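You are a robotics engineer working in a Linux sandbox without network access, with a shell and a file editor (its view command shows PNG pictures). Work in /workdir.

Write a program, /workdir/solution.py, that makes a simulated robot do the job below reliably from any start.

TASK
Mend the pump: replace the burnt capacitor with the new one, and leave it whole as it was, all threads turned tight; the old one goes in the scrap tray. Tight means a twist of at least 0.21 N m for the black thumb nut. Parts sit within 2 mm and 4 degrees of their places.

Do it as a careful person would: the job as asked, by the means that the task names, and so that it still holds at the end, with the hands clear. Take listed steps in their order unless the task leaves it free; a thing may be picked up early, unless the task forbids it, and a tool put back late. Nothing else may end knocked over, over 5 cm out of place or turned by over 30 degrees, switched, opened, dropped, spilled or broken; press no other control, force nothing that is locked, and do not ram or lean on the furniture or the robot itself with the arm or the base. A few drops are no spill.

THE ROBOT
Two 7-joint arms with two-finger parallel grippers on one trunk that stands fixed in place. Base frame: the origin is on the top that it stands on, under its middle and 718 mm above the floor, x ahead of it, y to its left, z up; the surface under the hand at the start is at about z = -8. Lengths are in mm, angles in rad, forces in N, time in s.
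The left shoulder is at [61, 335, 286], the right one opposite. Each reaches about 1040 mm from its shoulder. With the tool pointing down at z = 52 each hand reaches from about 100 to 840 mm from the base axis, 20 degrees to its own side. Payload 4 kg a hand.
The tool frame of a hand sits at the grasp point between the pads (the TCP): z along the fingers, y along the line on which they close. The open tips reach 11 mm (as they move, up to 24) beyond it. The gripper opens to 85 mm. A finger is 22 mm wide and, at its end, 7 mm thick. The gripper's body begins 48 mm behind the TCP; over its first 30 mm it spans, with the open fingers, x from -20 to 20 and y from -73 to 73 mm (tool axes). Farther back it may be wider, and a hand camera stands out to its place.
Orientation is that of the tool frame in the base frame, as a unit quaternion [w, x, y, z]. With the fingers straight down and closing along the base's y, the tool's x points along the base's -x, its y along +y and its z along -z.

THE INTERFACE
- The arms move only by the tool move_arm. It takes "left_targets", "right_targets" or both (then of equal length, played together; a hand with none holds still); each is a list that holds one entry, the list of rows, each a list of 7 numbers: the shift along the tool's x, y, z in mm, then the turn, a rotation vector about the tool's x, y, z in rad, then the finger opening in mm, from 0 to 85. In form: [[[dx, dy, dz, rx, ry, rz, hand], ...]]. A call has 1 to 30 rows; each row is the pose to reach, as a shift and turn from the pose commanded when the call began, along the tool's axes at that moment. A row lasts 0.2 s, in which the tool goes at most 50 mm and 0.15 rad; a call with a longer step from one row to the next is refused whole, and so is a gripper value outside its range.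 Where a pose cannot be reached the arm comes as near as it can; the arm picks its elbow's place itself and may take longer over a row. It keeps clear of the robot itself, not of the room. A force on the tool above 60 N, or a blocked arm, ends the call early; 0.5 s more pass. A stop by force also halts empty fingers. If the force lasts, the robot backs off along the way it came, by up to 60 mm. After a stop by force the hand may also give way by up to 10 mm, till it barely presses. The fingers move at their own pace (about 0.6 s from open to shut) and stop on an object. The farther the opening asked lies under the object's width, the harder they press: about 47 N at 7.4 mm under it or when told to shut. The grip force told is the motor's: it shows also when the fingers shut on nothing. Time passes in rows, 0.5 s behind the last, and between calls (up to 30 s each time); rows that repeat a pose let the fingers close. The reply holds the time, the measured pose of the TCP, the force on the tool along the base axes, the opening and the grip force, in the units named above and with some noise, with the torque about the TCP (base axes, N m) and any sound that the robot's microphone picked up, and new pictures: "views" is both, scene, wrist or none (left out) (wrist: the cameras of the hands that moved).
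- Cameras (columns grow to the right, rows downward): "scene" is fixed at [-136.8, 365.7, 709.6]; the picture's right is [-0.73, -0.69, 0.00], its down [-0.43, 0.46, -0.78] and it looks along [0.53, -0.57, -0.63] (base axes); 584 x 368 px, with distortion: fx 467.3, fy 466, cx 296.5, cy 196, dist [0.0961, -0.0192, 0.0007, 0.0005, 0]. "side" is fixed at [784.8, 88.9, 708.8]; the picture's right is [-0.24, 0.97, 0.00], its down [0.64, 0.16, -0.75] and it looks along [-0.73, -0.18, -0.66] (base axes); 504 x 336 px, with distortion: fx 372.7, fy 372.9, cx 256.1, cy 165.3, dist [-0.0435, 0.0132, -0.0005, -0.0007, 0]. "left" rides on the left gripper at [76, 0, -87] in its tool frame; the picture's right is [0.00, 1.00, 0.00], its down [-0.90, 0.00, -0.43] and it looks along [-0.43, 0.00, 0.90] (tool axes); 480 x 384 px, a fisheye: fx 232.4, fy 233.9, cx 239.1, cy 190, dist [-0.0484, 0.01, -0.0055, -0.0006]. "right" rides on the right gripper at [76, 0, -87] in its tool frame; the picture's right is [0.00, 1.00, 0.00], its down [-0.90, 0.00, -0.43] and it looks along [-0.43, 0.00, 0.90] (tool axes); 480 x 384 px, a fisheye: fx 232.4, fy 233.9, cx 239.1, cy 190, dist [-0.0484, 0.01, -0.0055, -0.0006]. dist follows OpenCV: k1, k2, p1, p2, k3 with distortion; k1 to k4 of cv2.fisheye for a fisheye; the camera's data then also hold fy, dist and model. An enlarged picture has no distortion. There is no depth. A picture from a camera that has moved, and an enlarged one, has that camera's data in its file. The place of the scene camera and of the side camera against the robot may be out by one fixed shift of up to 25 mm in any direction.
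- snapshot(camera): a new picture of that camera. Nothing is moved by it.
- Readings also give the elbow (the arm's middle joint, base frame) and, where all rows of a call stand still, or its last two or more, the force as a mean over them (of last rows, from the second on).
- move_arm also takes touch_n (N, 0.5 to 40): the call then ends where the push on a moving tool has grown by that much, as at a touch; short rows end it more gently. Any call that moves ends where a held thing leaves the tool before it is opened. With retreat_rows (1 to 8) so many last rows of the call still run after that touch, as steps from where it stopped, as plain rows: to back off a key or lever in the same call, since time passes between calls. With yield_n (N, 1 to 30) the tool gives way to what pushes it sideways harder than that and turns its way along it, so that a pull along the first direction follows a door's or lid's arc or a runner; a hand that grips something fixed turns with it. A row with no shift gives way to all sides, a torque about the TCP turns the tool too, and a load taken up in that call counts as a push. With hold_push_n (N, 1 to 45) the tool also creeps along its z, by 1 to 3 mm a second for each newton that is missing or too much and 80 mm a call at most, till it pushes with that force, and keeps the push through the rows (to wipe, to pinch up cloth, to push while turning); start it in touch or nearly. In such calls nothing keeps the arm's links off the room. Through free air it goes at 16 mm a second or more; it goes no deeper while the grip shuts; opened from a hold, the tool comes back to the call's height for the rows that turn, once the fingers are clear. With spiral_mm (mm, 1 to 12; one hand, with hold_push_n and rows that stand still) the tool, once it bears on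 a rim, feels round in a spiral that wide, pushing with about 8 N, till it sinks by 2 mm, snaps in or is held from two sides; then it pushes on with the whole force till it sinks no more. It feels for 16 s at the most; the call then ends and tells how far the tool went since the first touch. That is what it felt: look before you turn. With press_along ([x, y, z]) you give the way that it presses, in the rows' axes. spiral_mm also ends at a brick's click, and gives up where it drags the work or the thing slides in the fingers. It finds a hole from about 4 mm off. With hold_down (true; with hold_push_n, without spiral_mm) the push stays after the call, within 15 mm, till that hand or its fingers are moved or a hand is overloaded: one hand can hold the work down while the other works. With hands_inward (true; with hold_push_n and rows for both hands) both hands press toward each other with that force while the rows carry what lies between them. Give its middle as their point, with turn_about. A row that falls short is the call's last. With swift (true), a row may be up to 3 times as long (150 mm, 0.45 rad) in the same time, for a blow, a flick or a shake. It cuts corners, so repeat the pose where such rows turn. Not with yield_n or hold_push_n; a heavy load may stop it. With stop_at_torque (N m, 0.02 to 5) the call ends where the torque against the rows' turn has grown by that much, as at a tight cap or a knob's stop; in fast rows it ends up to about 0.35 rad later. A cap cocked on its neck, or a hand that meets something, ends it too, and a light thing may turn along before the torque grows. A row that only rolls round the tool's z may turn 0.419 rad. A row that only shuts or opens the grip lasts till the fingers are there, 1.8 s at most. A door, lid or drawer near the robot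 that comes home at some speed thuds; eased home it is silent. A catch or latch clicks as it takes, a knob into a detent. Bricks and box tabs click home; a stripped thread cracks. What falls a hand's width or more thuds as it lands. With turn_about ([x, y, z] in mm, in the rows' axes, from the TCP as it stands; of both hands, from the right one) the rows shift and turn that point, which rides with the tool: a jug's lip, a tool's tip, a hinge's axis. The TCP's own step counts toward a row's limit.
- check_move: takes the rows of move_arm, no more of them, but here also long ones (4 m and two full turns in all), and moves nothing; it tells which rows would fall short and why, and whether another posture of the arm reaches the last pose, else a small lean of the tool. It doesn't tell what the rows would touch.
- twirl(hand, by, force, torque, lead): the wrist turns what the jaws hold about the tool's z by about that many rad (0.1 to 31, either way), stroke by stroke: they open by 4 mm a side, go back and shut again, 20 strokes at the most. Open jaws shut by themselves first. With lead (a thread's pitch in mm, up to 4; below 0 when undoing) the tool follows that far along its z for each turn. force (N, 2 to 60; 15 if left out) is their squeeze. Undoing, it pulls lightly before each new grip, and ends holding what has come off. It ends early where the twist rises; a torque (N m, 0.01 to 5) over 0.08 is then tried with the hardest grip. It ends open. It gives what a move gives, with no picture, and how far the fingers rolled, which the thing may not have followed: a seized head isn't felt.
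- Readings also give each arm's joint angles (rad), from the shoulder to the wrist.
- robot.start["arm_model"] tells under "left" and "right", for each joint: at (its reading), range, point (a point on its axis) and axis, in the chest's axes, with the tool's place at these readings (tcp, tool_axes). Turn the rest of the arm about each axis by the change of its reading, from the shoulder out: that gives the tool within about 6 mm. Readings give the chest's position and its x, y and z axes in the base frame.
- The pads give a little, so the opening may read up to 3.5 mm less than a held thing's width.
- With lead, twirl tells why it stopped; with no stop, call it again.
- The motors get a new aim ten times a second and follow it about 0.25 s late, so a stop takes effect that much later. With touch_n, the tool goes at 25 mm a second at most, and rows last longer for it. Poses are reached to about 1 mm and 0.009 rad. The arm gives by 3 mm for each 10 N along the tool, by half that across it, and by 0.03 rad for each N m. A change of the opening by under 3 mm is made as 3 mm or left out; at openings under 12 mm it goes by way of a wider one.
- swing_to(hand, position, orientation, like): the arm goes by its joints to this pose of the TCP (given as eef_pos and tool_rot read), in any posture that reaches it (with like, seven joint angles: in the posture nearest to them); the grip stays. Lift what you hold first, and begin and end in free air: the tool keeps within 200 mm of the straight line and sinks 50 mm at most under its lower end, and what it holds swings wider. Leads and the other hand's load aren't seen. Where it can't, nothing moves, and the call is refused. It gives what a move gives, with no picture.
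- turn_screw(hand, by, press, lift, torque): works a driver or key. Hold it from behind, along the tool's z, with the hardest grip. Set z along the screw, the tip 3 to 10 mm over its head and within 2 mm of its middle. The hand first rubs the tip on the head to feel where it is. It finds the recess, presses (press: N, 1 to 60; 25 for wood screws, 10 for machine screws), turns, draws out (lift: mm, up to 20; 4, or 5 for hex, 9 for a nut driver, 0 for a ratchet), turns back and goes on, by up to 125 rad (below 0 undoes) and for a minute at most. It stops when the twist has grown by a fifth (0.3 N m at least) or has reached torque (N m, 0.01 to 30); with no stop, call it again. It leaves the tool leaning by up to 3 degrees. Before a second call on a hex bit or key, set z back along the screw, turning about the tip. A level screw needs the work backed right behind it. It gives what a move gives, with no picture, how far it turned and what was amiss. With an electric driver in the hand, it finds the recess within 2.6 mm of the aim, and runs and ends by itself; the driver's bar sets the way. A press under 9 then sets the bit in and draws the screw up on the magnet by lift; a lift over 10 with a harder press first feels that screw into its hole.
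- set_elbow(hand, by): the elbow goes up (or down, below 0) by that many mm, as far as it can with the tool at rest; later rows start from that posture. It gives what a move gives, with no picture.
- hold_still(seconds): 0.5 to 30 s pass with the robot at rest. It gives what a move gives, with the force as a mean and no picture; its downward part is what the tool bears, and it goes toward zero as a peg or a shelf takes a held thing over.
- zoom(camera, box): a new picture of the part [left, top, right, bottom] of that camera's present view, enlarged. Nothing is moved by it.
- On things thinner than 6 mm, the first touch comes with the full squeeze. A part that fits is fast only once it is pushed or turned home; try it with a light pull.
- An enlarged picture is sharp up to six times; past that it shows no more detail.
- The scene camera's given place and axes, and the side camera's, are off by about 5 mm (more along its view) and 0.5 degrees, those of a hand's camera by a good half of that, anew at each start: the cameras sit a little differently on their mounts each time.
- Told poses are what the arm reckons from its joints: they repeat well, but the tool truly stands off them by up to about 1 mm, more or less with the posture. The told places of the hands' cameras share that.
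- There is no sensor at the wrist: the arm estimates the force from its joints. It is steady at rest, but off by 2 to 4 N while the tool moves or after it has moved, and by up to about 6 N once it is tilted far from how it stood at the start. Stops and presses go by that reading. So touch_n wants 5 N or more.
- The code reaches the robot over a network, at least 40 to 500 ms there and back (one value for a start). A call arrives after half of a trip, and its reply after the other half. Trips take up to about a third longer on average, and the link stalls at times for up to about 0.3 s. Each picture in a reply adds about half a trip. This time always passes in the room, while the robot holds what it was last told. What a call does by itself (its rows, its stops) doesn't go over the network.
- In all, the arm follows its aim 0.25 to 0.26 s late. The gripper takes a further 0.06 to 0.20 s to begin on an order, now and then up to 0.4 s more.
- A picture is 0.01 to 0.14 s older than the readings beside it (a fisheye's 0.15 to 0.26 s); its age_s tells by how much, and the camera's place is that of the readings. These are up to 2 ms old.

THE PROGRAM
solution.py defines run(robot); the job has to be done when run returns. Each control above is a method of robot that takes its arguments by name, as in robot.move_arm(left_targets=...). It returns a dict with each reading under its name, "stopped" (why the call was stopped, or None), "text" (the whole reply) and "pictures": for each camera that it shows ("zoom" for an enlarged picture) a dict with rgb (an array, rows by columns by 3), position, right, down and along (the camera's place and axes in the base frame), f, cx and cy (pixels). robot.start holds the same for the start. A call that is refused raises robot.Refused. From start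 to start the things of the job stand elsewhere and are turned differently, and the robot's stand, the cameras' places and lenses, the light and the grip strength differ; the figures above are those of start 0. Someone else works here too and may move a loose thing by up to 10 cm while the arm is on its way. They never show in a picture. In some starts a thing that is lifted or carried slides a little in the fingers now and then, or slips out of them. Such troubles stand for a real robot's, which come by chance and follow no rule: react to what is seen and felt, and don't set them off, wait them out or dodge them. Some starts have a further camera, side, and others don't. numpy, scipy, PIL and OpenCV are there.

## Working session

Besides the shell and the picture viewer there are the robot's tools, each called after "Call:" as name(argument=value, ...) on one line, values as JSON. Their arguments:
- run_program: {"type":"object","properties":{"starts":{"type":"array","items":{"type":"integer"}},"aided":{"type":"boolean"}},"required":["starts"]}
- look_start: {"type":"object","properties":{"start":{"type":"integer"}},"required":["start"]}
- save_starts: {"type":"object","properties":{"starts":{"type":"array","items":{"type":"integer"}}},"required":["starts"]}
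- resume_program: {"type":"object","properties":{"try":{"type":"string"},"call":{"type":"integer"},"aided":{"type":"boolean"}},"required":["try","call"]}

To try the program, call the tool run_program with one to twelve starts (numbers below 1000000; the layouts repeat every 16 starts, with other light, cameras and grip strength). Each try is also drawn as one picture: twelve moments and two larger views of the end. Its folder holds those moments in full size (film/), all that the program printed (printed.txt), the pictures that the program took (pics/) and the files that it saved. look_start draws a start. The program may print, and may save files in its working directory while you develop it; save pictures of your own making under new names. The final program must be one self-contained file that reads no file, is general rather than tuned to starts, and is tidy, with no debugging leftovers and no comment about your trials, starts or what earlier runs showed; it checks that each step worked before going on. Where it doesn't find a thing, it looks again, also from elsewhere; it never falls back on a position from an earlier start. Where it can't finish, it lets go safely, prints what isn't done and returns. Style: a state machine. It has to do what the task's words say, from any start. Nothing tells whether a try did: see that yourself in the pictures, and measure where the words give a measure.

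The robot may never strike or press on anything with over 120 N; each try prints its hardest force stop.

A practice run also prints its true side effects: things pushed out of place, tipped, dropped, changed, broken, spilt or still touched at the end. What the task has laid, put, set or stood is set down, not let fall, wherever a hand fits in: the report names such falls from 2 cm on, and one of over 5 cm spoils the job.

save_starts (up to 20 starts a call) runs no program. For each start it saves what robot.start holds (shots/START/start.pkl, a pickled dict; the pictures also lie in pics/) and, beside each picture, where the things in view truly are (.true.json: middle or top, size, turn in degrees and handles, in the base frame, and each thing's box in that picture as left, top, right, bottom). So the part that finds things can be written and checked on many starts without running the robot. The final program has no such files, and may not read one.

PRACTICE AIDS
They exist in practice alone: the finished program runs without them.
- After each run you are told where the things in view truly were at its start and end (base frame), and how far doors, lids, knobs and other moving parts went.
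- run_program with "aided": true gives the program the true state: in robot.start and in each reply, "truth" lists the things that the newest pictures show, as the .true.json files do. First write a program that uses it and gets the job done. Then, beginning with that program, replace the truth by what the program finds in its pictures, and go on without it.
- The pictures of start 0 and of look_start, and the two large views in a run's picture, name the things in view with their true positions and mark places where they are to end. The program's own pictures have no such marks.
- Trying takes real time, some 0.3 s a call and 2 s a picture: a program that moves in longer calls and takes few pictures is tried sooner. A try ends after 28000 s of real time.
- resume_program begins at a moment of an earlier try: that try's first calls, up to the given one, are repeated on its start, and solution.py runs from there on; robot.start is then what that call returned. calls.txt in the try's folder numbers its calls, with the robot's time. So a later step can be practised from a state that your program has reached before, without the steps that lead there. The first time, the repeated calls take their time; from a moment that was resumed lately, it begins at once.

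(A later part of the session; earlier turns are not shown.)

```bash
cd /workdir && cat src/10_geom.py src/20_arm.py
```

```text
import collections
import contextlib
import copy
import functools
import itertools
import math

import cv2
import numpy as np
from scipy import ndimage
from scipy.optimize import least_squares
from scipy.sparse.csgraph import dijkstra
from scipy.spatial.transform import Rotation
from scipy.stats import qmc

HANDS = ("left", "right")
X, Y, Z = np.eye(3)


class Trouble(Exception):
    """A step did not work out; the state machine decides what comes next."""


class Barred(Trouble):
    """An arm cannot get where it is needed."""


class Missing(Trouble):
    def __init__(self, name):
        super().__init__(f"the {name} is not where it was")
        self.name = name


# ---------------------------------------------------------------- geometry

def unit(v):
    v = np.asarray(v, float)
    return v / (np.linalg.norm(v, axis=-1, keepdims=True) + 1e-12)


def turn(vector):
    return Rotation.from_rotvec(vector).as_matrix()


def turn_vector(matrix):
    return Rotation.from_matrix(matrix).as_rotvec()


def quaternion(T):
    return np.roll(Rotation.from_matrix(T[:3, :3]).as_quat(), 1).tolist()


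def wrap(angle, period=2 * math.pi):
    return (angle + period / 2) % period - period / 2


def heading(angle):
    return np.array([math.cos(angle), math.sin(angle), 0.0])


def bearing(v):
    return math.atan2(v[1], v[0])


def pose(position=(0, 0, 0), axes=np.eye(3)):
    T = np.eye(4)
    T[:3, :3], T[:3, 3] = axes, position
    return T


def shift(x=0.0, y=0.0, z=0.0):
    return pose((x, y, z))


def spin(vector):
    return pose(axes=turn(vector))


def frame(position, z, x):
    """The pose with this z axis whose x axis is as near to x as can be."""
    z = unit(z)
    y = unit(np.cross(z, x))
    return pose(position, np.column_stack([np.cross(y, z), y, z]))


def upright(position, yaw):
    return frame(position, Z, heading(yaw))


def downward(position, yaw):
    """A tool pose with the fingers down and the camera on the side that yaw names."""
    return frame(position, -Z, heading(yaw))


def inverse(T):
    return pose(-T[:3, :3].T @ T[:3, 3], T[:3, :3].T)


def apply(T, points):
    return np.asarray(points, float) @ T[:3, :3].T + T[:3, 3]


def nudged(T, step):
    """T moved by a shift and a rotation vector along its own axes."""
    return T @ pose(step[:3], turn(step[3:6]))


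def gap(A, B):
    """The distance and the angle between two poses."""
    return np.linalg.norm(A[:3, 3] - B[:3, 3]), np.linalg.norm(turn_vector(A[:3, :3].T @ B[:3, :3]))


def line(A, B, step=40.0, angle=0.13):
    """The poses after A on the straight way to B."""
    D = inverse(A) @ B
    whole = np.r_[D[:3, 3], turn_vector(D[:3, :3])]
    n = max(1, math.ceil(np.linalg.norm(whole[:3]) / step), math.ceil(np.linalg.norm(whole[3:]) / angle))
    return [nudged(A, whole * i / n) for i in range(1, n + 1)]


def ring(radius, z=0.0, n=40):
    return np.array([radius * heading(a) + z * Z for a in np.arange(n) * 2 * math.pi / n])


def oblong(middle, length, width):
    return middle + np.array([(-1, -1, 0), (1, -1, 0), (1, 1, 0), (-1, 1, 0)]) * (length / 2, width / 2, 0)


class Solid:
    """A box (three half sizes) or a cylinder along z (radius, half length)."""

    def __init__(self, T, *half):
        self.to_own, self.half = inverse(T), np.array(half, float)

    def distance(self, points):
        p = np.abs(apply(self.to_own, points))
        if len(self.half) == 2:
            p = np.stack([np.hypot(p[..., 0], p[..., 1]), p[..., 2]], -1)
        p = p - self.half
        return np.linalg.norm(np.maximum(p, 0), axis=-1) + np.minimum(p.max(-1), 0)


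def rod(a, b, radius):
    a, b = np.array(a, float), np.array(b, float)
    return Solid(frame((a + b) / 2, b - a, [0.6, 0.7, 0.1]), radius, np.linalg.norm(b - a) / 2)


# ---------------------------------------------------------------- the robot's own shape

MAST = [rod((0, 0, -20), (0, 0, 85), 48), Solid(shift(-15, 0, 92), 88, 34, 16),
        rod((0, 0, 90), (-270, 0, 1100), 22)]


def finger_reach(opening):
    """How far the finger tips stand out beyond the TCP."""
    return 24.0 - 13.0 * (opening / 85.0) ** 2.4


def hand_balls(openings):
    """The hand, at one opening or at several at once, as balls (x, y, z, radius) in the tool frame."""
    balls = []
    for side in (-1, 1):
        for opening in np.unique(np.round(openings)):
            y, tip = opening / 2, finger_reach(opening)
            balls += [(x, side * (y + 3.5), tip - z, 4.5) for x in (-7, 0, 7) for z in (4.5, 12, 20)]
            balls += [(x, side * (y + 7), tip - 31, 8) for x in (-5, 5)]
            balls += [(x, side * (y + 15), tip - 46, 13) for x in (-5, 5)]
            balls += [(0, side * (31 + 0.55 * y), -58, 19)]
        balls += [(0, side * 44, -78, 20), (0, side * 20, -68, 21), (62, side * 26, -158, 24)]
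    balls += [(0, 0, z, 44) for z in (-112, -150)] + [(0, 0, z, 47) for z in (-195, -240, -300)]
    balls += [(84, 0, -102, 25), (60, 0, -158, 27), (-56, 0, -100, 24)]
    return np.array(balls, float)


class Chain:
    """Forward and inverse kinematics of one arm, for many postures at a time."""

    def __init__(self, model, chest):
        self.at, self.range = np.array(model["at"]), np.array(model["range"])
        self.point, self.axis = apply(chest, model["point"]), unit(model["axis"]) @ chest[:3, :3].T
        tool = np.array(model["tool_axes"])
        self.tool = chest @ frame(model["tcp"], tool[2], tool[0])
        self.sense = np.sign(self.axis[6] @ self.tool[:3, 2])
        self.cross = np.cross(np.eye(3), self.axis[:, None, :])
        self.shoulder = np.r_[self.point[0, :2], self.point[1, 2]]

    def forward(self, q):
        """The tool poses, and each joint's point and axis."""
        d = (np.atleast_2d(q) - self.at)[..., None, None]
        steps = np.eye(3) + np.sin(d) * self.cross + (1 - np.cos(d)) * (self.cross @ self.cross)
        T = np.tile(np.eye(4), (len(d), 1, 1))
        points, axes = np.zeros((2, len(d), 7, 3))
        for i in range(7):
            points[:, i] = T[:, :3, :3] @ self.point[i] + T[:, :3, 3]
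            axes[:, i] = T[:, :3, :3] @ self.axis[i]
            T[:, :3, :3] = T[:, :3, :3] @ steps[:, i]
            T[:, :3, 3] = points[:, i] - T[:, :3, :3] @ self.point[i]
        return T @ self.tool, points, axes

    def solve(self, targets, seed=None):
        """Elbow-up postures for the tool poses, and the room (rad) left to the nearest joint's end."""
        targets = np.array(targets).reshape(-1, 4, 4)
        q = self.first_guess(targets) if seed is None else np.zeros((len(targets), 7)) + seed
        free = [0, 1, 3, 4, 5, 6]
        for _ in range(14):
            T, points, axes = self.forward(q)
            miss = np.c_[(targets[:, :3, 3] - T[:, :3, 3]) / 300,
                         turn_vector(targets[:, :3, :3] @ T[:, :3, :3].transpose(0, 2, 1))]
            J = np.concatenate([np.cross(axes, T[:, None, :3, 3] - points) / 300, axes], -1)[:, free]
            dq = np.linalg.solve(J @ J.transpose(0, 2, 1) + 1e-4 * np.eye(6), J @ miss[..., None])[..., 0]
            q[:, free] += dq / np.maximum(1, np.abs(dq).max(1, keepdims=True) / 0.6)
            if np.abs(miss).max() < 1e-4:
                break
        if seed is None:
            q = wrap(q)
        room = np.minimum(q - self.range[:, 0], self.range[:, 1] - q)
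        room[:, 3] = np.minimum(room[:, 3] * 2, q[:, 3] - 0.25)
        room[:, 5] = np.minimum(room[:, 5], q[:, 5] - 0.1)
        return q, np.where(np.abs(miss).max(1) < 2e-3, room.min(1), -1.0)

    def first_guess(self, targets):
        links = np.linalg.norm([self.point[3] - self.point[1], self.point[5] - self.point[3]], axis=1)
        wrist = targets[:, :3, 3] - np.linalg.norm(self.tool[:3, 3] - self.point[5]) * targets[:, :3, 2] - self.shoulder
        reach = np.linalg.norm(wrist, axis=1)
        q = np.zeros((len(targets), 7))
        q[:, 0] = np.arctan2(wrist[:, 1], wrist[:, 0]) * self.axis[0, 2]
        q[:, 3] = np.arccos(np.clip((reach ** 2 - links @ links) / (2 * links.prod()), -0.95, 0.99))
        q[:, 1] = np.arccos(wrist[:, 2] / reach) - np.arctan2(links[1] * np.sin(q[:, 3]),
                                                              links[0] + links[1] * np.cos(q[:, 3]))
        for joint, moved, wanted in ((4, 5, None), (5, 6, targets[:, :3, 2]), (6, None, targets[:, :3, 0])):
            T, points, axes = self.forward(q)
            about = axes[:, joint]
            if joint == 4:
                now, wanted = axes[:, 5], np.cross(T[:, :3, 2], targets[:, :3, 2])
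            else:
                now = T[:, :3, 2 if joint == 5 else 0]
            q[:, joint] = np.arctan2((np.cross(now, wanted) * about).sum(1), (now * wanted).sum(1))
        return q

    def balls(self, q, opening, load=()):
        """The hand, what it holds and the arm as balls in the base frame, and how many belong to the hand."""
        T, p, _ = self.forward(q)
        own = np.vstack([hand_balls(opening), np.reshape(load, (-1, 4))])
        hand = own[:, :3] @ T[:, :3, :3].transpose(0, 2, 1) + T[:, None, :3, 3]
        links = [(5, 3, t, 47) for t in np.linspace(0, 1, 6)] + [(3, 1, t, 50) for t in np.linspace(0, 1, 8)]
        arm = np.stack([p[:, a] + (p[:, b] - p[:, a]) * t for a, b, t, _ in links], 1)
        column = np.tile(self.shoulder - np.outer(np.arange(1, 6) * 55.0, Z), (len(T), 1, 1))
        return (np.concatenate([hand, arm, column], 1),
                np.r_[own[:, 3], [link[3] for link in links], [52] * 5], len(own))
```

```bash
cd /workdir && cat src/30_motion.py src/40_eye.py src/45_parts.py
```

```text
# ---------------------------------------------------------------- moving

class Rig:
    """The robot with its latest readings, its two arms and what is known to stand in their way."""

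    def __init__(self, robot):
        self.robot, self.readings = robot, dict(robot.start)
        self.table = 0.0
        self.solids, self.heard = {}, []
        self.whim, self.dice = 0.0, np.random.default_rng(0)      # after a failure, choices vary and margins shrink
        chest = pose(robot.start["chest position"], np.array(robot.start["chest axes"]).T)
        self.arms = [Arm(self, name, Chain(robot.start["arm_model"][name], chest)) for name in HANDS]
        self.arms[0].other, self.arms[1].other = self.arms[1], self.arms[0]

    def call(self, control, **arguments):
        try:
            reply = getattr(self.robot, control)(**arguments)
        except self.robot.Refused as refusal:
            raise Trouble(f"{control} was refused: {refusal}") from None
        self.readings.update(reply)
        self.heard += [text for text in reply["text"].splitlines() if text.startswith("heard")]
        return reply

    def has_heard(self, sound):
        return any(sound in text for text in self.heard)

    def trunk_distance(self, points):
        """From each point to the robot's mast or the nearer of the columns that bear its shoulders."""
        return np.min([solid.distance(points) for solid in MAST]
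                      + [np.linalg.norm((points - arm.chain.shoulder)[:, :2], axis=1) - 70 for arm in self.arms], axis=0)

    def distance(self, points, ignore=()):
        """From each point to the nearest thing on the table."""
        return np.min([np.full(np.shape(points)[:-1], 1e3)]
                      + [solid.distance(points) for name, solids in self.solids.items() if name not in ignore
                         for solid in solids], axis=0)


class Arm:
    def __init__(self, rig, name, chain):
        self.rig, self.name, self.chain, self.other = rig, name, chain, None
        self.side = 1 if name == "left" else -1
        self.opening = min(85.0, self.width)
        self.holds, self.grasp, self.held_width, self.load = None, None, 0.0, ()
        self.aim, self.berth = self.pose, np.array([380, 560 * self.side, 420])
        self.resting = chain.solve(downward(self.berth, 0))[0][0]
        self.eye = Eye(self, rig.readings["pictures"][name])

    def reading(self, what):
        return np.array(self.rig.readings[f"{self.name}_{what}"], float)

    @property
    def pose(self):
        return pose(self.reading("eef_pos"), Rotation.from_quat(np.roll(self.reading("tool_rot"), -1)).as_matrix())

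    @property
    def joints(self):
        return self.reading("joint angles")

    @property
    def width(self):
        return float(self.reading("grip_width"))

    @property
    def squeezes(self):
        return self.reading("finger_force") > 5 and self.width > 8

    @property
    def posture(self):
        """The elbow-up posture for the present pose."""
        q, room = self.chain.solve(self.pose)
        q[0, 6] = self.joints[6] + wrap(q[0, 6] - self.joints[6])
        return q[0] if room[0] > -1 else self.joints

    @property
    def wound(self):
        """Left to itself, the elbow swings out and down as the hand moves and rolls."""
        return np.abs(self.joints - self.posture).max() > 0.6

    @contextlib.contextmanager
    def supposed_at(self, T, opening):
        """For planning ahead: meanwhile the arm counts as standing there."""
        readings = self.rig.readings
        self.rig.readings = {**readings, f"{self.name}_joint angles": self.chain.solve(T)[0][0],
                             f"{self.name}_eef_pos": T[:3, 3], f"{self.name}_tool_rot": quaternion(T),
                             f"{self.name}_grip_width": opening}
        try:
            yield
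        finally:
            self.rig.readings = readings

    def balls(self, resting=False):
        centres, radii, _ = self.chain.balls(self.resting if resting else self.joints, self.width, self.load)
        return centres[0], radii

    def gaps(self, q, opening, ignore=(), other=True):
        """For each posture, the least distance to the table and its things, and that to the rest of the robot.

        The robot's own parts count a little nearer than they are. With other=False the other arm is taken
        to be at rest."""
        centres, radii, n = self.chain.balls(q, opening, self.load)
        hand, links, link_radii = centres[:, :n], centres[:, :n + 14], radii[:n + 14]
        sway, margins = np.r_[np.zeros(n), np.linspace(0, 60, 6)], np.r_[np.full(n, 5), np.full(14, 12)]
        above = hand[..., 2] - radii[:n] - self.rig.table
        things = [self.rig.distance(centres[:, :n + 6], ignore) - radii[:n + 6] - sway,
                  np.where((above > -1) & (radii[:n] < 16), 1e3, above) if "table" in ignore else above]
        robot = [ball_gaps(links, link_radii, *self.other.balls(not other)) - 10,
                 ball_gaps(hand, radii[:n], centres[:, n + 9:], radii[n + 9:]) - 12]
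        robot += [solid.distance(links) - link_radii - margins for solid in MAST]
        return np.hstack(things).min(1), np.hstack(robot).min(1)

    def clearance(self, *arguments):
        return np.minimum(*self.gaps(*arguments))

    def rate(self, poses, opening, ignore=(), back=60.0, other=False):
        """How good each tool pose is, by the joints' room and the clearance there and that far back; -inf if unfit."""
        poses = np.reshape(poses, (-1, 4, 4))
        q, room = self.chain.solve(poses)
        rating, fit = np.full(len(poses), -np.inf), np.flatnonzero(room > 0.03)
        if len(fit):
            q_back, room_back = self.chain.solve(poses[fit] @ shift(z=-back), q[fit])
            room = np.minimum(room[fit], room_back)
            free = np.minimum(*(self.clearance(p, opening, ignore, other) for p in (q[fit], q_back)))
            free += min(4.0, 0.4 * self.rig.whim)
            rating[fit] = np.where((room > 0.03) & (free > 0), 0, -np.inf) + 10 * np.log(np.clip(room / 0.5, 0.01, 1))
            rating[fit] += 8 * np.log(np.clip((free + 2) / 27, 0.01, 1)) - 0.5 * np.abs(q[fit, 6] - self.joints[6])
            rating[fit] -= 6 * np.clip(np.abs(q[fit, 0]) - 1.2, 0, None)
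        return rating

    def ranked(self, poses, opening, costs=0.0, ignore=(), back=60.0, other=False):
        """The fit ones of the tool poses, the best first."""
        rating = self.rate(poses, opening, ignore, back, other) - costs
        rating += self.rig.whim * self.rig.dice.random(len(rating))
        if not np.any(rating > -np.inf):
            raise Barred(f"the {self.name} hand finds no room there")
        return np.reshape(poses, (-1, 4, 4))[[i for i in np.argsort(-rating) if rating[i] > -np.inf]]

    def act(self, control, **arguments):
        """One of the robot's own manoeuvres."""
        reply = self.rig.call(control, hand=self.name, **arguments)
        self.aim = self.pose
        if control == "twirl":
            self.opening = min(85.0, self.width)
        return reply

    def play(self, poses, opening=None, **options):
        """Runs through the poses, and tells why the robot stopped, if it did."""
        if opening is not None:
            self.opening = float(np.clip(opening, 0, 85))
        for first in range(0, len(poses), 30):
            part = poses[first:first + 30]
            moves = [inverse(self.aim) @ T for T in part]
            rows = [[*map(float, D[:3, 3]), *map(float, turn_vector(D[:3, :3])), self.opening] for D in moves]
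            reply = self.rig.call("move_arm", **{f"{self.name}_targets": [rows]}, **options)
            stop = reply["stopped"] or ("out of reach" if "out of reach" in reply["text"] else None)
            adrift = gap(self.pose, part[-1])[0] > 3 + np.linalg.norm(self.reading("wrist_force"))
            self.aim = self.pose if stop or adrift or "hold_push_n" in options else part[-1]
            if self.holds and self.width < self.held_width - 3:
                raise Trouble(f"the {self.holds} slipped out of the {self.name} hand")
            if stop:
                return stop
        return None

    def go(self, T, opening=None, step=40.0, within=None):
        """Straight to the pose; with within (mm), corrected until it reads that near."""
        stop = self.play(line(self.aim, T, step), opening)
        for _ in range(2 if within else 0):
            distance, angle = gap(self.pose, T)
            if stop or distance + 30 * angle < within + 0.1:
                break
            stop = self.play([self.aim @ inverse(self.pose) @ T] * 2)
        if stop:
            raise Trouble(f"the {self.name} arm stopped short: {stop}")

    def advance(self, distance, step=40.0):
        self.go(self.aim @ shift(z=distance), step=step)

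    def rise(self, distance, step=40.0):
        self.go(shift(z=distance) @ self.aim, step=step)

    def grip(self, opening):
        self.play([self.aim], opening)

    def feel(self, T, step=1.2, force=7.0):
        """Slowly toward the pose; tells whether the tool met something on the way."""
        stop = self.play(line(self.aim, T @ inverse(self.pose) @ self.aim, step), touch_n=force)
        if stop and "as was asked" not in stop:
            raise Trouble(f"the {self.name} arm stopped short: {stop}")
        return bool(stop)

    def meets(self, T, force=10.0):
        """Feels its way to the pose more briskly. The force reading jumps at times, so a touch has to come twice."""
        return self.feel(T, 5, force) and self.feel(T, 5, force)

    def tug(self):
        """Tells by a light pull whether the load sits fast."""
        before, height = self.aim, self.pose[2, 3]
        self.go(shift(z=4.5) @ before, step=1.0)
        fast = self.pose[2, 3] < height + 3
        self.go(before, step=2)
        return fast

    def peck(self, T, start, end):
        """Feels down from one height over the tool pose to the other, and tells where the tool then stands."""
        self.go(shift(z=start) @ T, step=15, within=0.4)
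        self.feel(shift(z=end) @ T, 1.0, 12)
        return self.pose[:3, 3]

    def seat(self, T, rim, sunk, doubt):
        """Pecks round the tool pose T, at which the load is home, until the load sinks to that height over it.

        Where it misses, it stands at the height of the rim; doubt is how far off T may be to the side."""
        grid = np.mgrid[-4:4.1:0.25, -4:4.1:0.25].transpose(1, 2, 0)
        chance, height = np.exp(-(grid ** 2).sum(-1) / (2 * doubt ** 2)), rim
        for _ in range(10):
            spot = shift(*grid.reshape(-1, 2)[ndimage.gaussian_filter(chance, 2.4).argmax()]) @ T
            *miss, height = self.peck(spot, height + 3, sunk - 10) - T[:3, 3]
            if height < sunk:
                return
            chance *= 1 - 0.8 * np.exp(-(np.linalg.norm(grid - miss, axis=-1) / 0.9) ** 4)
            self.rise(height + 5 - self.aim[2, 3] + T[2, 3])
            if height > rim + 5:
                break
        raise Trouble(f"the {self.holds} does not go in")

    def press(self, height, force, sound):
        """Pushes straight down with up to that force, until the sound comes or the tool is at that height.

        The arm gives to the side as well, so the aim is put right as the force grows."""
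        start = self.pose
        for _ in range(16):
            missing, sunk = force - self.reading("wrist_force")[2], start[2, 3] - self.pose[2, 3]
            if missing < 2 or self.pose[2, 3] < height or self.rig.has_heard(sound):
                break
            deeper = shift(z=-sunk - min(5.0, 0.45 * missing)) @ start
            if self.play(line(self.aim, deeper @ inverse(self.pose) @ self.aim, 1.5)):
                break
        self.go(self.pose, step=5)

    def lift_elbow(self, ignore=()):
        wanted, T = self.posture, self.aim
        if not self.wound or abs(wanted[6]) > 3.0:
            return
        things, robot = self.gaps(np.linspace(self.joints, wanted, 12), self.width, ignore)
        if things.min() > min(15, things[0] - 3) and robot.min() > min(0, robot[0] - 10):
            with contextlib.suppress(Trouble):
                self.act("swing_to", position=T[:3, 3].tolist(), orientation=quaternion(T), like=wanted.tolist())
                self.aim = T

    def waypoints(self, here, goal):
        """The two postures, those above and behind them, and some high over the middle of the table."""
        ends = self.chain.forward([here, goal])[0]
        near = [shift(z=max(25, height + self.rig.table - T[2, 3])) @ T for height in (150, 220, 300, 380) for T in ends]
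        q, room = self.chain.solve([*near, *ends @ shift(z=-90)], np.tile([here, goal], (5, 1)))
        hubs = self.chain.solve([downward((x, y * self.side, 420), 0) for x in (190, 330, 450) for y in (-150, 100, 400)])[0]
        hubs[:, 6] = (here[6] + goal[6]) / 2
        stops = np.vstack([q[room > -0.5], hubs])
        return np.vstack([here, goal, stops[np.all((stops > self.chain.range[:, 0]) & (stops < self.chain.range[:, 1]), 1)]])

    def route(self, goal, opening, ignore=()):
        """Postures from here to the goal posture that keep clear of everything, or None."""
        stops = self.waypoints(self.posture, goal)
        ends, end_gaps = self.chain.forward(stops[:2])[0], self.clearance(stops[:2], opening, ignore)

        @functools.cache
        def leg(a, b):
            path = np.linspace(stops[a], stops[b], 2 + int(np.abs(stops[b] - stops[a]).max() / 0.02))[1:]
            places = self.chain.forward(path)[0][:, :3, 3]
            wanted = np.minimum(20, np.min([g - 3 + 0.12 * np.linalg.norm(places - T[:3, 3], axis=1)
                                            for g, T in zip(end_gaps, ends)], axis=0))
            return path if np.all(self.clearance(path, opening, ignore) >= wanted) else None

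        lengths = np.linalg.norm(stops[:, None] - stops, axis=-1) + 0.05
        while True:
            following, order = dijkstra(lengths, indices=1, return_predecessors=True)[1], [0]
            if following[0] < 0:
                return None
            while order[-1] != 1:
                order.append(following[order[-1]])
            blocked = next((pair for pair in zip(order, order[1:]) if leg(*pair) is None), None)
            if blocked is None:
                return np.vstack([leg(*pair) for pair in zip(order, order[1:])])
            lengths[blocked] = lengths[blocked[::-1]] = np.inf

    def way(self, goals, opening, ignore=()):
        """The first of the goal poses that has a free way, and the postures along it."""
        goals, barred = np.reshape(goals, (-1, 4, 4)), []
        for T, goal, room in zip(goals, *self.chain.solve(goals)):
            novel = len(barred) < 12 and all(np.abs(goal - q)[:6].max() > 0.1 * len(barred) for q in barred)
            if room > 0 and novel and self.gaps(goal, opening)[1] > -8:
                path = self.route(goal, opening, ignore)
                if path is not None:
                    return T, path
                barred.append(goal)
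        raise Barred(f"the {self.name} arm has no free way")

    def travel(self, goals, opening=None, within=None, ignore=()):
        """Round the obstacles, with the elbow up, to the first of the goal poses that has a free way; gives it."""
        T, path = self.way(goals, (self.width, opening or self.width), ignore)
        poses, along = [self.aim], list(self.chain.forward(path)[0][:-1]) + [T]
        for now, ahead in zip(along, along[1:]):
            distance, angle = gap(poses[-1], ahead)
            if distance > 44 or angle > 0.135:
                poses.append(now)
        self.lift_elbow(ignore)
        for leg in np.array_split(poses[1:] + [T], 1 + len(poses) // 14):
            stop = self.play(leg, opening)
            if stop:
                raise Trouble(f"the {self.name} arm stopped on its way: {stop}")
            self.lift_elbow(ignore)
        if within:
            self.go(T, within=within)
        return T


def ball_gaps(centres, radii, others, other_radii):
    """For each ball of each posture, the gap to the nearest of the other balls."""
    square = ((centres ** 2).sum(-1)[..., None] + (others ** 2).sum(-1)[..., None, :]
              - 2 * centres @ np.swapaxes(others, -1, -2))
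    return (np.sqrt(np.maximum(square, 0)) - other_radii).min(-1) - radii

# ---------------------------------------------------------------- cameras

class View:
    """A picture of a hand camera. Its pose is the told one, put right by the eye's calibration."""

    def __init__(self, picture, eye):
        self.rgb, self.eye, self.tool = picture["rgb"], eye, eye.arm.pose
        self.told = frame(picture["position"], picture["along"], picture["right"])
        self.focal = np.array([picture["f"], picture.get("fy", picture["f"])])
        self.centre = np.array([picture["cx"], picture["cy"]])
        self.bend = picture["dist"] if picture.get("model") == "fisheye" else None

    @property
    def pose(self):
        return nudged(self.told, self.eye.correction)

    def within(self, T):
        """The same view, with its place given in the frame T."""
        view = copy.copy(self)
        view.told = inverse(T) @ self.told
        return view

    def project(self, points, camera=None):
        p = apply(inverse(self.pose if camera is None else camera), points)
        if self.bend is None:
            return self.centre + self.focal * p[..., :2] / np.maximum(p[..., 2:], 1e-3)
        off = np.hypot(p[..., :1], p[..., 1:2]) + 1e-9
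        angle = np.minimum(np.arctan2(off, p[..., 2:]), 1.4)
        return self.centre + self.focal * p[..., :2] / off * angle * np.polyval([*self.bend[::-1], 1], angle ** 2)

    def rays(self, pixels):
        p = (np.asarray(pixels, float) - self.centre) / self.focal
        if self.bend is not None:
            bent = angle = np.linalg.norm(p, axis=-1, keepdims=True) + 1e-9
            for _ in range(6):
                angle = bent / np.polyval([*self.bend[::-1], 1], angle ** 2)
            p = p / bent * np.tan(angle)
        return unit(np.concatenate([p, np.ones_like(p[..., :1])], -1)) @ self.pose[:3, :3].T

    def at_height(self, pixels, z):
        rays, origin = self.rays(pixels), self.pose[:3, 3]
        return origin + rays * (z - origin[2]) / rays[..., 2:]


class Eye:
    def __init__(self, arm, picture):
        self.arm, self.correction = arm, np.zeros(6)
        self.first = View(picture, self)
        self.mount = inverse(arm.pose) @ self.first.told

    def look(self):
        return View(self.arm.rig.call("snapshot", camera=self.arm.name)["pictures"][self.arm.name], self)

    def zoom(self, point, radius):
        """An enlarged picture of the ball of that radius round the point."""
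        camera = nudged(self.arm.pose @ self.mount, self.correction)
        middle = self.first.project(point, camera)
        half = np.clip(self.first.focal[0] * radius / np.linalg.norm(point - camera[:3, 3]), 25, 130)
        size = np.array(self.first.rgb.shape[1::-1])
        middle = np.clip(middle, half, size - half)
        box = [int(round(v)) for v in (*(middle - half), *(middle + half))]
        return View(self.arm.rig.call("zoom", camera=self.arm.name, box=box)["pictures"]["zoom"], self)



# ---------------------------------------------------------------- the parts, in mm at size 1

# The frames of the pump, the cover and the nut coincide when all is assembled: the origin lies where the stud
# leaves the cover, and x points at the pump's brass end. A capacitor's origin lies between its blades, x goes
# from one blade to the other and z points at its top.
PUMP_HEIGHT, STUD_HEIGHT = 183.0, 9.0
COVER_LENGTH, COVER_WIDTH, COVER_HEIGHT, COVER_MIDDLE = 94.6, 56.2, 63.0, -23.6
NUT_HEIGHT, NUT_WIDTH, NUT_BORE = 16.6, 28.5, 6.2
NUT_TEETH = 14.8, 13.3, 10.9                         # outer and inner radius, height
CAN_LENGTH, CAN_RADIUS = 48.3, 14.8
CAN_FLAT = math.pi / 16                              # the roll at which the fingers meet two of its narrow faces
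BLADE_LENGTH, BLADE_WIDTH, BLADE_GAP = 10.3, 5.8, 11.8
SOCKET, BOARD = np.array([-42.1, 0.0, -57.8]), np.array([-24.0, 0.0, -57.8])
BOARD_LENGTH, BOARD_WIDTH = 87.5, 49.2
LEAFLET_WIDTH, LEAFLET_LEAN = 402.0, math.radians(30)
SIGN = np.array([(-43.5, 11.77, 0), (-30.9, -11.23, 0), (-56.1, -11.23, 0)])

# Boxes (middle, three half sizes) and cylinders (one end, the other end, radius) that contain each thing.
CAN_SHAPE = [((0, 0, 0), (0, 0, CAN_LENGTH), CAN_RADIUS), ((0, 0, -BLADE_LENGTH), (0, 0, 0), 6)]
SHAPES = {
    "pump": [((-122, 0, -115), (78, 0, -115), 49), ((78, 0, -115), (101, 0, -115), 17),
             ((62, 0, -115), (62, 0, -55), 17), ((-2, 0, -179), (75, 54, 4)), ((-10, 0, -165), (50, 30, 18)),
             ((COVER_MIDDLE, 0, -67), (48, 28, 10))],
    "stud": [((0, 0, -57), (0, 0, STUD_HEIGHT), 3)],
    "cover": [((COVER_MIDDLE, 0, -COVER_HEIGHT / 2), (COVER_LENGTH / 2, COVER_WIDTH / 2, COVER_HEIGHT / 2))],
    "nut": [((0, 0, 0), (0, 0, NUT_HEIGHT), 15)],
    "old": CAN_SHAPE,
    "new": CAN_SHAPE,
    "tray": [((0, 0, 13), (50, 50, 13))],
    "block": [((0, 0, 4), (35, 35, 4)), ((0, 0, 0), (0, 0, 21), 16)],
    "leaflet": [((0, 80, 150), (222, 80, 158))],
}


def solids_of(name, T, size):
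    return [rod(*apply(T, np.multiply(part[:2], size)), part[2] * size) if len(part) == 3
            else Solid(T @ pose(np.multiply(part[0], size)), *np.multiply(part[1], size)) for part in SHAPES[name]]


def balls_of(name, T, size):
    """Balls (x, y, z, radius) that fill the thing."""
    grid = (np.mgrid[-72:25:12, -18:19:12, -55:50:8].reshape(3, -1).T if name == "cover"
            else np.outer(np.arange(-9, 48, 4), Z)) * size
    depth = -np.min([solid.distance(grid) for solid in solids_of(name, np.eye(4), size)], axis=0)
    keep = (depth > 4) & (depth < 16)
    return np.c_[apply(T, grid[keep]), depth[keep]]


def can_points(size):
    """The capacitor's body, from the rim of its foot to the rim of its top."""
    return size * np.vstack([ring(CAN_RADIUS - 0.8), ring(CAN_RADIUS, 1.0), ring(CAN_RADIUS, CAN_LENGTH - 1.8),
                             ring(CAN_RADIUS - 1.35, CAN_LENGTH)])


def reversed_can(T, size):
    return T @ shift(z=CAN_LENGTH * size) @ spin(math.pi * X)


def blade_points(size):
    return [size * np.vstack([oblong(x * X + z * Z, 0.9, BLADE_WIDTH) for z in (0, -BLADE_LENGTH)])
            for x in (-BLADE_GAP / 2, BLADE_GAP / 2)]


def cover_faces(size):
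    """The cover's top with its rounded corners, the sign on it and the hole for the stud."""
    top = oblong(COVER_MIDDLE * X, COVER_LENGTH - 6, COVER_WIDTH - 6)[:, None] + ring(3, n=16)
    return [size * top.reshape(-1, 3), size * SIGN, size * ring(4.1)]


def slot_points(size):
    """The brass rims of the two slots in the board."""
    return [size * oblong(SOCKET + x * X, 4.5, 9.6) for x in (-BLADE_GAP / 2, BLADE_GAP / 2)]
```

```bash
cd /workdir && cat src/50_see.py src/55_find.py
```

```text
# ---------------------------------------------------------------- reading pictures

def sample(image, pixels):
    """The picture's values at the pixels, NaN outside it."""
    places = np.reshape(np.float32(pixels), (-1, *np.shape(pixels)[-2:]))
    return cv2.remap(image, places, None, cv2.INTER_LINEAR, borderValue=np.nan).reshape(np.shape(pixels)[:-1])


def shades(view, blur=1.0):
    return np.moveaxis(cv2.GaussianBlur(view.rgb.astype(np.float32), (0, 0), blur), -1, 0)


def lightness(view, blur=1.0):
    return np.log(shades(view, blur).mean(0) + 8)


def darkness(view):
    return -lightness(view)


def whiteness(view):
    return np.log(shades(view, 0.8).min(0) + 40)


def yellowness(view):
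    r, g, b = shades(view)
    return 2 * (np.minimum(r, g) - b) / (np.maximum(r, g) + 20)


def redness(view):
    r, g, b = shades(view, 0.8)
    return 2.5 * (r - g) / (r + g + b + 30)


def brownness(view):
    r, g, b = shades(view, 0.8)
    return 4 * np.minimum(r - b, 2 * (g - b)) / (r + g + b + 30)


def outlines(mask, least):
    """The outer outlines of the mask's patches that cover at least so many pixels."""
    found = cv2.findContours(mask.astype(np.uint8), cv2.RETR_LIST, cv2.CHAIN_APPROX_SIMPLE)[0]
    return [outline for outline in found if -cv2.contourArea(outline, oriented=True) >= least]


def steps(image, starts, normals, reach, signed=True):
    """Along each normal, the offset and size of the picture's steepest fall (or rise) within reach (pixels)."""
    offsets = np.arange(-reach - 1.0, reach + 1.1, 0.5)
    profile = sample(image, starts[:, None] + offsets[:, None] * normals[:, None])
    fall = np.nan_to_num(profile[:, :-2] - profile[:, 2:])
    fall = fall if signed else np.abs(fall)
    best = fall[:, 1:-1].argmax(1) + 1
    before, peak, after = (fall[np.arange(len(fall)), best + k] for k in (-1, 0, 1))
    fine = np.clip(0.5 * (after - before) / np.maximum(2 * peak - before - after, 1e-6), -1, 1)
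    return offsets[best + 1] + 0.5 * fine, peak


def warning_signs(view):
    """The corners (pixels) of each yellow warning triangle."""
    yellow, (red, _, blue) = yellowness(view), shades(view)
    signs = []
    for outline in (outline for level in (0.66, 0.44, 0.9, 0.28) for outline in outlines(yellow > level, 300)):
        hull = cv2.convexHull(outline)
        corners = cv2.approxPolyDP(hull, 0.06 * cv2.arcLength(hull, True), True)[:, 0].astype(float)
        if len(corners) != 3 or any(np.linalg.norm((sign - corners).mean(0)) < 8 for sign in signs):
            continue
        area = np.linalg.det(corners[1:] - corners[0]) / 2
        if not 0.8 < cv2.contourArea(outline) / abs(area) < 1.35:
            continue
        corners = corners[::int(np.sign(area))]
        for reach in (5, 2):
            sides = []
            for a, b in zip(corners, np.roll(corners, -1, 0)):
                along = a + np.linspace(0.12, 0.88, 30)[:, None] * (b - a)
                normal = np.tile(unit(b - a)[::-1] * [1, -1], (30, 1))
                edge = along + steps(-blue / np.maximum(red, 1), along, normal, reach)[0][:, None] * normal
                dx, dy, x, y = cv2.fitLine(edge.astype(np.float32), cv2.DIST_HUBER, 0.4, 0.01, 0.001).ravel()
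                sides.append([dy, -dx, y * dx - x * dy])
            corners = np.cross(np.roll(sides, 1, 0), sides)
            corners = corners[:, :2] / corners[:, 2:]
        signs.append(corners)
    return signs


def silhouette(view, T, points, count=90):
    """Points of a convex body that lie evenly along its outline in the picture, and the outward normals there."""
    pixels = view.project(apply(T, points))
    hull = cv2.convexHull(pixels.astype(np.float32), returnPoints=False).ravel()
    ahead = np.roll(hull, -1)
    edges = pixels[ahead] - pixels[hull]
    lengths = np.linalg.norm(edges, axis=1) + 1e-9
    ends = np.cumsum(lengths)
    marks = (np.arange(count) + 0.5) / count * ends[-1]
    k = np.searchsorted(ends, marks)
    rest = ((ends[k] - marks) / lengths[k])[:, None]
    return points[hull[k]] * rest + points[ahead[k]] * (1 - rest), unit(edges[k])[:, ::-1] * [1, -1]


def edge_scores(slopes, pixels, normals, signed=True):
    """How plainly (up to 1) the picture has edges with these normals at these pixels, as a mean over the last axis."""
    dx, dy = (np.nan_to_num(sample(slope, pixels)) for slope in slopes)
    across, along = -dx * normals[:, 0] - dy * normals[:, 1], dy * normals[:, 0] - dx * normals[:, 1]
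    plain = (np.maximum(across, 0) if signed else np.abs(across)) - 0.5 * np.abs(along)
    return (np.maximum(plain, 0) / (np.abs(plain) + 0.03)).mean(-1)


def convex_edges(view, T, parts, counts):
    return map(np.vstack, zip(*(silhouette(view, T, part, count) for part, count in zip(parts, counts))))


def board_edges(view, T, size, slots=True):
    parts = [size * oblong(BOARD, BOARD_LENGTH, BOARD_WIDTH), *slot_points(size) * slots]
    points, normals = convex_edges(view, T, parts, (90, 90, 90))
    return points, np.r_[normals[:90], -normals[90:]]


def can_edges(view, T, size):
    body, height = can_points(size), apply(inverse(T), view.pose[:3, 3])[2]
    ends = [body[:40]] * int(height < -5) + [body[-40:]] * int(height > CAN_LENGTH * size + 5)
    return convex_edges(view, T, [body, *ends], (90, 40))


def cover_edges(view, T, size):
    return convex_edges(view, T, cover_faces(size), (120, 45, 25))


def nut_edges(view, T, size):
    """The bore, the toothed top, and the near side of the teeth's lower end."""
    corners = size * np.stack([ring(NUT_TEETH[0], NUT_HEIGHT, 24)[::2], ring(NUT_TEETH[1], NUT_HEIGHT, 24)[1::2]], 1).reshape(-1, 3)
    sides = np.repeat(np.roll(corners, -1, 0) - corners, 3, 0)
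    top = np.repeat(corners, 3, 0) + sides * np.tile([0.22, 0.5, 0.78], 24)[:, None]
    near = (np.cross(sides, Z) * unit(apply(inverse(T), view.pose[:3, 3]) - top)).sum(1) > 0.5
    points, sides = np.r_[top, top[near] - NUT_TEETH[2] * size * Z], np.r_[sides, sides[near]]
    normals = unit(view.project(apply(T, points + 0.1 * sides)) - view.project(apply(T, points)))[:, ::-1] * [1, -1]
    return map(np.vstack, zip((points, normals), silhouette(view, T, size * ring(NUT_BORE / 2, NUT_HEIGHT), 30)))


# For each thing: its edges in a view (points, and normals in the picture), the quality in which they show, and
# whether the normals always point to the darker side.
EDGES = {
    "socket": (board_edges, whiteness, True),
    "board": (functools.partial(board_edges, slots=False), whiteness, True),
    "cover": (cover_edges, whiteness, False),
    "nut": (nut_edges, lambda view: 1.5 * lightness(view, 1.3), False),
    "new": (can_edges, whiteness, False),
    "old": (can_edges, lightness, False),
}


class EdgeFit:
    """Moves a thing from the pose T until its edges lie on those in the views.

    spread says how far it may be off along and about the axes of the pivot, or else its own."""

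    def __init__(self, name, views, T, size, spread, pivot=None):
        self.edges, quality, self.signed = EDGES[name]
        self.views, self.size, self.spread = views, size, np.array(spread, float)
        self.pivot = T if pivot is None else pivot
        self.offset = inverse(self.pivot) @ T
        self.cameras, self.images = [view.pose for view in views], [quality(view) for view in views]
        self.slopes = [np.gradient(cv2.GaussianBlur(image, (0, 0), 1.2))[::-1] for image in self.images]
        self.scales = [view.focal[0] / np.linalg.norm((T - view.pose)[:3, 3]) for view in views]

    def pose(self, x):
        return nudged(self.pivot, x[:6] * self.spread) @ self.offset

    def pixels(self, x, k, points):
        """Each view but the first may also be out of place by a millimetre or two."""
        play = 1.5 * x[3 + 3 * k:6 + 3 * k] * bool(k)
        return self.views[k].project(apply(self.pose(x), points) + play, self.cameras[k])

    def matches(self, x, k, reach, slack):
        """The edge points in view k, their normals, where they belong and how surely."""
        points, normals = self.edges(self.views[k], self.pose(x), self.size)
        pixels = self.pixels(x, k, points)
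        if reach:
            offsets, falls = steps(self.images[k], pixels, normals, reach, self.signed)
            return points, normals, pixels + offsets[:, None] * normals, np.clip(falls / 0.05, 0, 1)
        slack *= self.scales[k]
        shifts = np.mgrid[-slack:slack:2, -slack:slack:2].reshape(2, -1).T
        scores = edge_scores(self.slopes[k], pixels + shifts[:, None], normals, self.signed)
        return points, normals, pixels + shifts[scores.argmax()], np.ones(len(points))

    def settle(self, start, slack):
        x = np.r_[start, np.zeros(3 * len(self.views) - 3)]
        for reach in (None, 8, 5, 3, 2, 2):
            points, *rest = zip(*(self.matches(x, k, reach, slack) for k in range(len(self.views))))
            normals, wanted, weights = map(np.concatenate, rest)

            def misses(x):
                return ((np.vstack([self.pixels(x, *each) for each in enumerate(points)]) - wanted) * normals).sum(1)

            J = (np.array([misses(x + d) for d in np.eye(len(x)) * 1e-4]) - misses(x)).T * 1e4
            for _ in range(4):
                miss = misses(x)
                w = 0.1 * weights / (1 + (miss / (0.3 * reach)) ** 2) if reach else 0.1 * weights
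                x = x - np.linalg.solve(J.T @ (J * w[:, None]) + np.eye(len(x)), J.T @ (w * miss) + x * bool(reach))
        return float(np.mean(np.exp(-misses(x) ** 2) * weights)), tuple(x[:6])

    def best(self, slack):
        """The pose, which may look slack mm off at first, and how much of the edges was found (0 to 1)."""
        found, x = self.settle(np.zeros(6), slack)
        starts = qmc.Halton(6, scramble=False)
        for count, width in ((30, 1.7), (12, 0.8), (8, 0.3)):
            found, x = max((found, x), *(self.settle(x + width * (2 * start - 1), slack) for start in starts.random(count)))
        return self.pose(np.array(x)), found


def sign_near(view, T, size):
    """The corners, in the order of SIGN, of the warning sign that looks most like that of a cover at T, or None."""
    expected = view.project(apply(T, SIGN * size))
    signs = [np.roll(corners, k, 0) for corners in warning_signs(view) for k in range(3)]
    return min(signs, key=lambda corners: np.linalg.norm(corners - expected), default=None)


def fit_sign(view, corners, T, size, spread):
    """The cover's pose near T that puts its warning sign on these corners, and the miss in pixels."""
    def misses(x):
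        return np.r_[(view.project(apply(nudged(T, x * spread), SIGN * size)) - corners).ravel(), 0.4 * x]

    step = least_squares(misses, np.zeros(6)).x
    return nudged(T, step * spread), np.linalg.norm(misses(step))


def level_cover(view, height, size, doubt):
    """The pose of a cover in view that stands upright with its top near this height, or None."""
    slopes = np.gradient(lightness(view, 2.5))[::-1]
    top = size * oblong(COVER_MIDDLE * X, COVER_LENGTH, COVER_WIDTH)
    best, cover = 0.2, None
    for corners in (np.roll(corners, k, 0) for corners in warning_signs(view) for k in range(3)):
        places = view.at_height(corners, height)
        T = upright(places.mean(0), bearing(places[1] - places[2])) @ pose(-SIGN.mean(0) * size)
        T, miss = fit_sign(view, corners, T, size, np.array([30, 30, doubt, 0.004, 0.004, 0.5]))
        points, normals = silhouette(view, T, top)
        score = edge_scores(slopes, view.project(apply(T, points)), normals, signed=False)
        if miss < 3 and score > best:
            best, cover = score, T
    return cover


def calibrate(eye, sights, cover, size):
    """Finds the camera's true mount, the cover's pose and its size from (view, sign corners) pairs.

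    The arm's own errors shift a whole picture, so the sign's shape counts for more than its place."""
    scales = np.array([3, 3, 3, 0.005, 0.005, 0.005])

    def misses(x):
        eye.correction = x[5:] * scales
        sign = apply(upright(x[:3], x[3]), SIGN * x[4])
        off = np.array([view.project(sign) - corners for view, corners in sights])
        common = off.mean(1, keepdims=True)
        return np.r_[(off - common).ravel() / 0.3, common.ravel() / 1.5, x[5:], (x[4] - size) / 0.02]

    x = least_squares(misses, np.r_[cover[:3, 3], bearing(cover[:3, 0]), size, np.zeros(6)], loss="soft_l1").x
    return upright(x[:3], x[3]), x[4], np.median(np.abs(misses(x)))


def fit_blades(views, T, size):
    """The capacitor's pose, rolled so that its blades lie on edges, and how plain those are (0 to 1).

    The blades mirror their surroundings, so an edge counts whichever side of it is the brighter."""
    rolls, shifts = np.radians(np.arange(-90, 90)), np.mgrid[-3:3.1:0.75, -3:3.1:0.75].reshape(2, -1).T
    scores = np.zeros(len(rolls))
    for view in views:
        body = EdgeFit("new", [view], T, size, [2, 2, 2, 0.01, 0.01, 1e-4]).best(3)[0]
        slopes = np.gradient(lightness(view, 1.0))[::-1]
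        for i, roll in enumerate(rolls):
            rolled = body @ spin(roll * Z)
            points, normals = convex_edges(view, rolled, blade_points(size), (40, 40))
            scores[i] += edge_scores(slopes, view.project(apply(rolled, points)) + shifts[:, None], normals, False).max()
    scores = ndimage.gaussian_filter1d(scores / len(views), 1.0, mode="wrap")
    return T @ spin(rolls[scores.argmax()] * Z), scores.max()


# ---------------------------------------------------------------- searching wide pictures

# What each thing shows from above: the quality by which a patch of it stands out; that patch's middle, length and
# width, and how much of that oblong it fills; and the radius that a close look has to take in.
Look = collections.namedtuple("Look", "quality middle length width fill radius")
LOOKS = {
    "cover": Look(yellowness, SIGN.mean(0), 23, 20, 0.55, 50),
    "pump": Look(whiteness, BOARD, BOARD_LENGTH, BOARD_WIDTH, 0.84, 60),
    "nut": Look(darkness, NUT_HEIGHT * Z, NUT_BORE, NUT_BORE, 0.84, 30),
    "new": Look(whiteness, 23 * Z, 52, 30, 0.84, 45),
    "old": Look(brownness, 23 * Z, 52, 30, 0.84, 45),
    "tray": Look(redness, 21 * Z, 102, 92, 0.84, 130),
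    "block": Look(brownness, 9 * Z, 66, 66, 0.84, 60),
}


def patches(view, look, height, size):
    """The patches (x, y, yaw) with that look that stand out of the picture, once for each level that shows them."""
    image, found = look.quality(view), []
    for level in np.arange(*np.percentile(image, [20, 99.99]), 0.04):
        for outline in outlines(image > level, 12):
            points = np.float32(view.at_height(outline[:, 0], height)[:, :2])
            middle, sides, angle = cv2.minAreaRect(points)
            if (np.abs(np.log(np.sort(sides) / (look.width, look.length) / size + 1e-9)).max() < 0.22
                    and abs(cv2.contourArea(points) / np.prod(sides) - look.fill) <= 0.16):
                found.append((*middle, math.radians(angle + 90 * (sides[1] > sides[0]))))
    return np.reshape(found, (-1, 3))


def candidates(votes, height, radius):
    """Groups each view's patches into poses, and tells how plain each is; those that views agree on count most."""
    weights = np.concatenate([[(np.linalg.norm(own[:, :2] - vote[:2], axis=1) < 0.8 * radius).sum() ** -0.5 for vote in own]
                              for own in votes])
    votes, found = np.vstack(votes), []
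    while weights.any() and len(found) < 8:
        near = (np.linalg.norm(votes[:, None, :2] - votes[:, :2], axis=-1) < radius) * weights
        group = near[near.sum(1).argmax()]
        yaw = np.angle(np.exp(4j * votes[:, 2]) @ group) / 4
        yaw += math.pi / 2 * (np.cos(2 * (votes[:, 2] - yaw)) @ group < 0)
        found.append((upright([*group @ votes[:, :2] / group.sum(), height], yaw), group.sum()))
        weights = weights * (group == 0)
    return found


def landmarks(views):
    """Places in space that two of the views show alike."""
    sift, seen, places = cv2.SIFT_create(contrastThreshold=0.03), [], [np.zeros((0, 3))]
    for view in views:
        keys, looks = sift.detectAndCompute(cv2.cvtColor(view.rgb, cv2.COLOR_RGB2GRAY), None)
        if len(keys) > 1:
            seen.append((view.pose[:3, 3], view.rays([key.pt for key in keys]), looks))
    for (a, a_rays, a_looks), (b, b_rays, b_looks) in itertools.combinations(seen, 2):
        pairs = [(m.queryIdx, m.trainIdx) for m, n in cv2.BFMatcher().knnMatch(a_looks, b_looks, k=2)
                 if m.distance < 0.85 * n.distance]
        i, k = np.reshape(pairs, (-1, 2)).astype(int).T
        u, v = a_rays[i], b_rays[k]
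        normal = np.cross(u, v)
        square = (normal ** 2).sum(1) + 1e-9
        s, t = ((np.cross(b - a, w) * normal).sum(1) / square for w in (v, u))
        p, q = a + s[:, None] * u, b + t[:, None] * v
        places.append((p + q)[(square > 0.02) & (np.minimum(s, t) > 120) & (np.linalg.norm(p - q, axis=1) < 9)] / 2)
    return np.vstack(places)


def find_leaflet(points, table, pump):
    """The pose of the middle of the leaflet's foot (z runs up its face) if enough of the points lie on it, or None.

    It leans back and faces the pump."""
    points = points[np.unique(points // 12, axis=0, return_index=True)[1]]
    most, leaflet = 12, None
    for yaw in np.radians(np.arange(0, 360, 2)) if len(points) else ():
        T = upright((*pump[:2], table), yaw)
        along, depth, height = apply(inverse(T), points).T
        foot = depth - height * math.tan(LEAFLET_LEAN)
        near = (np.abs(foot[:, None] - foot) < 9) & (np.abs(along[:, None] - along) < 0.7 * LEAFLET_WIDTH)
        near &= (foot > 50) & (np.abs(along) < LEAFLET_WIDTH)
        group = near[near.sum(1).argmax()]
        if group.sum() > most:
            middle = np.percentile(along[group], [2, 98]).mean()
            most, leaflet = group.sum(), T @ shift(middle, foot[group].mean()) @ spin(-LEAFLET_LEAN * X)
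    return leaflet
```

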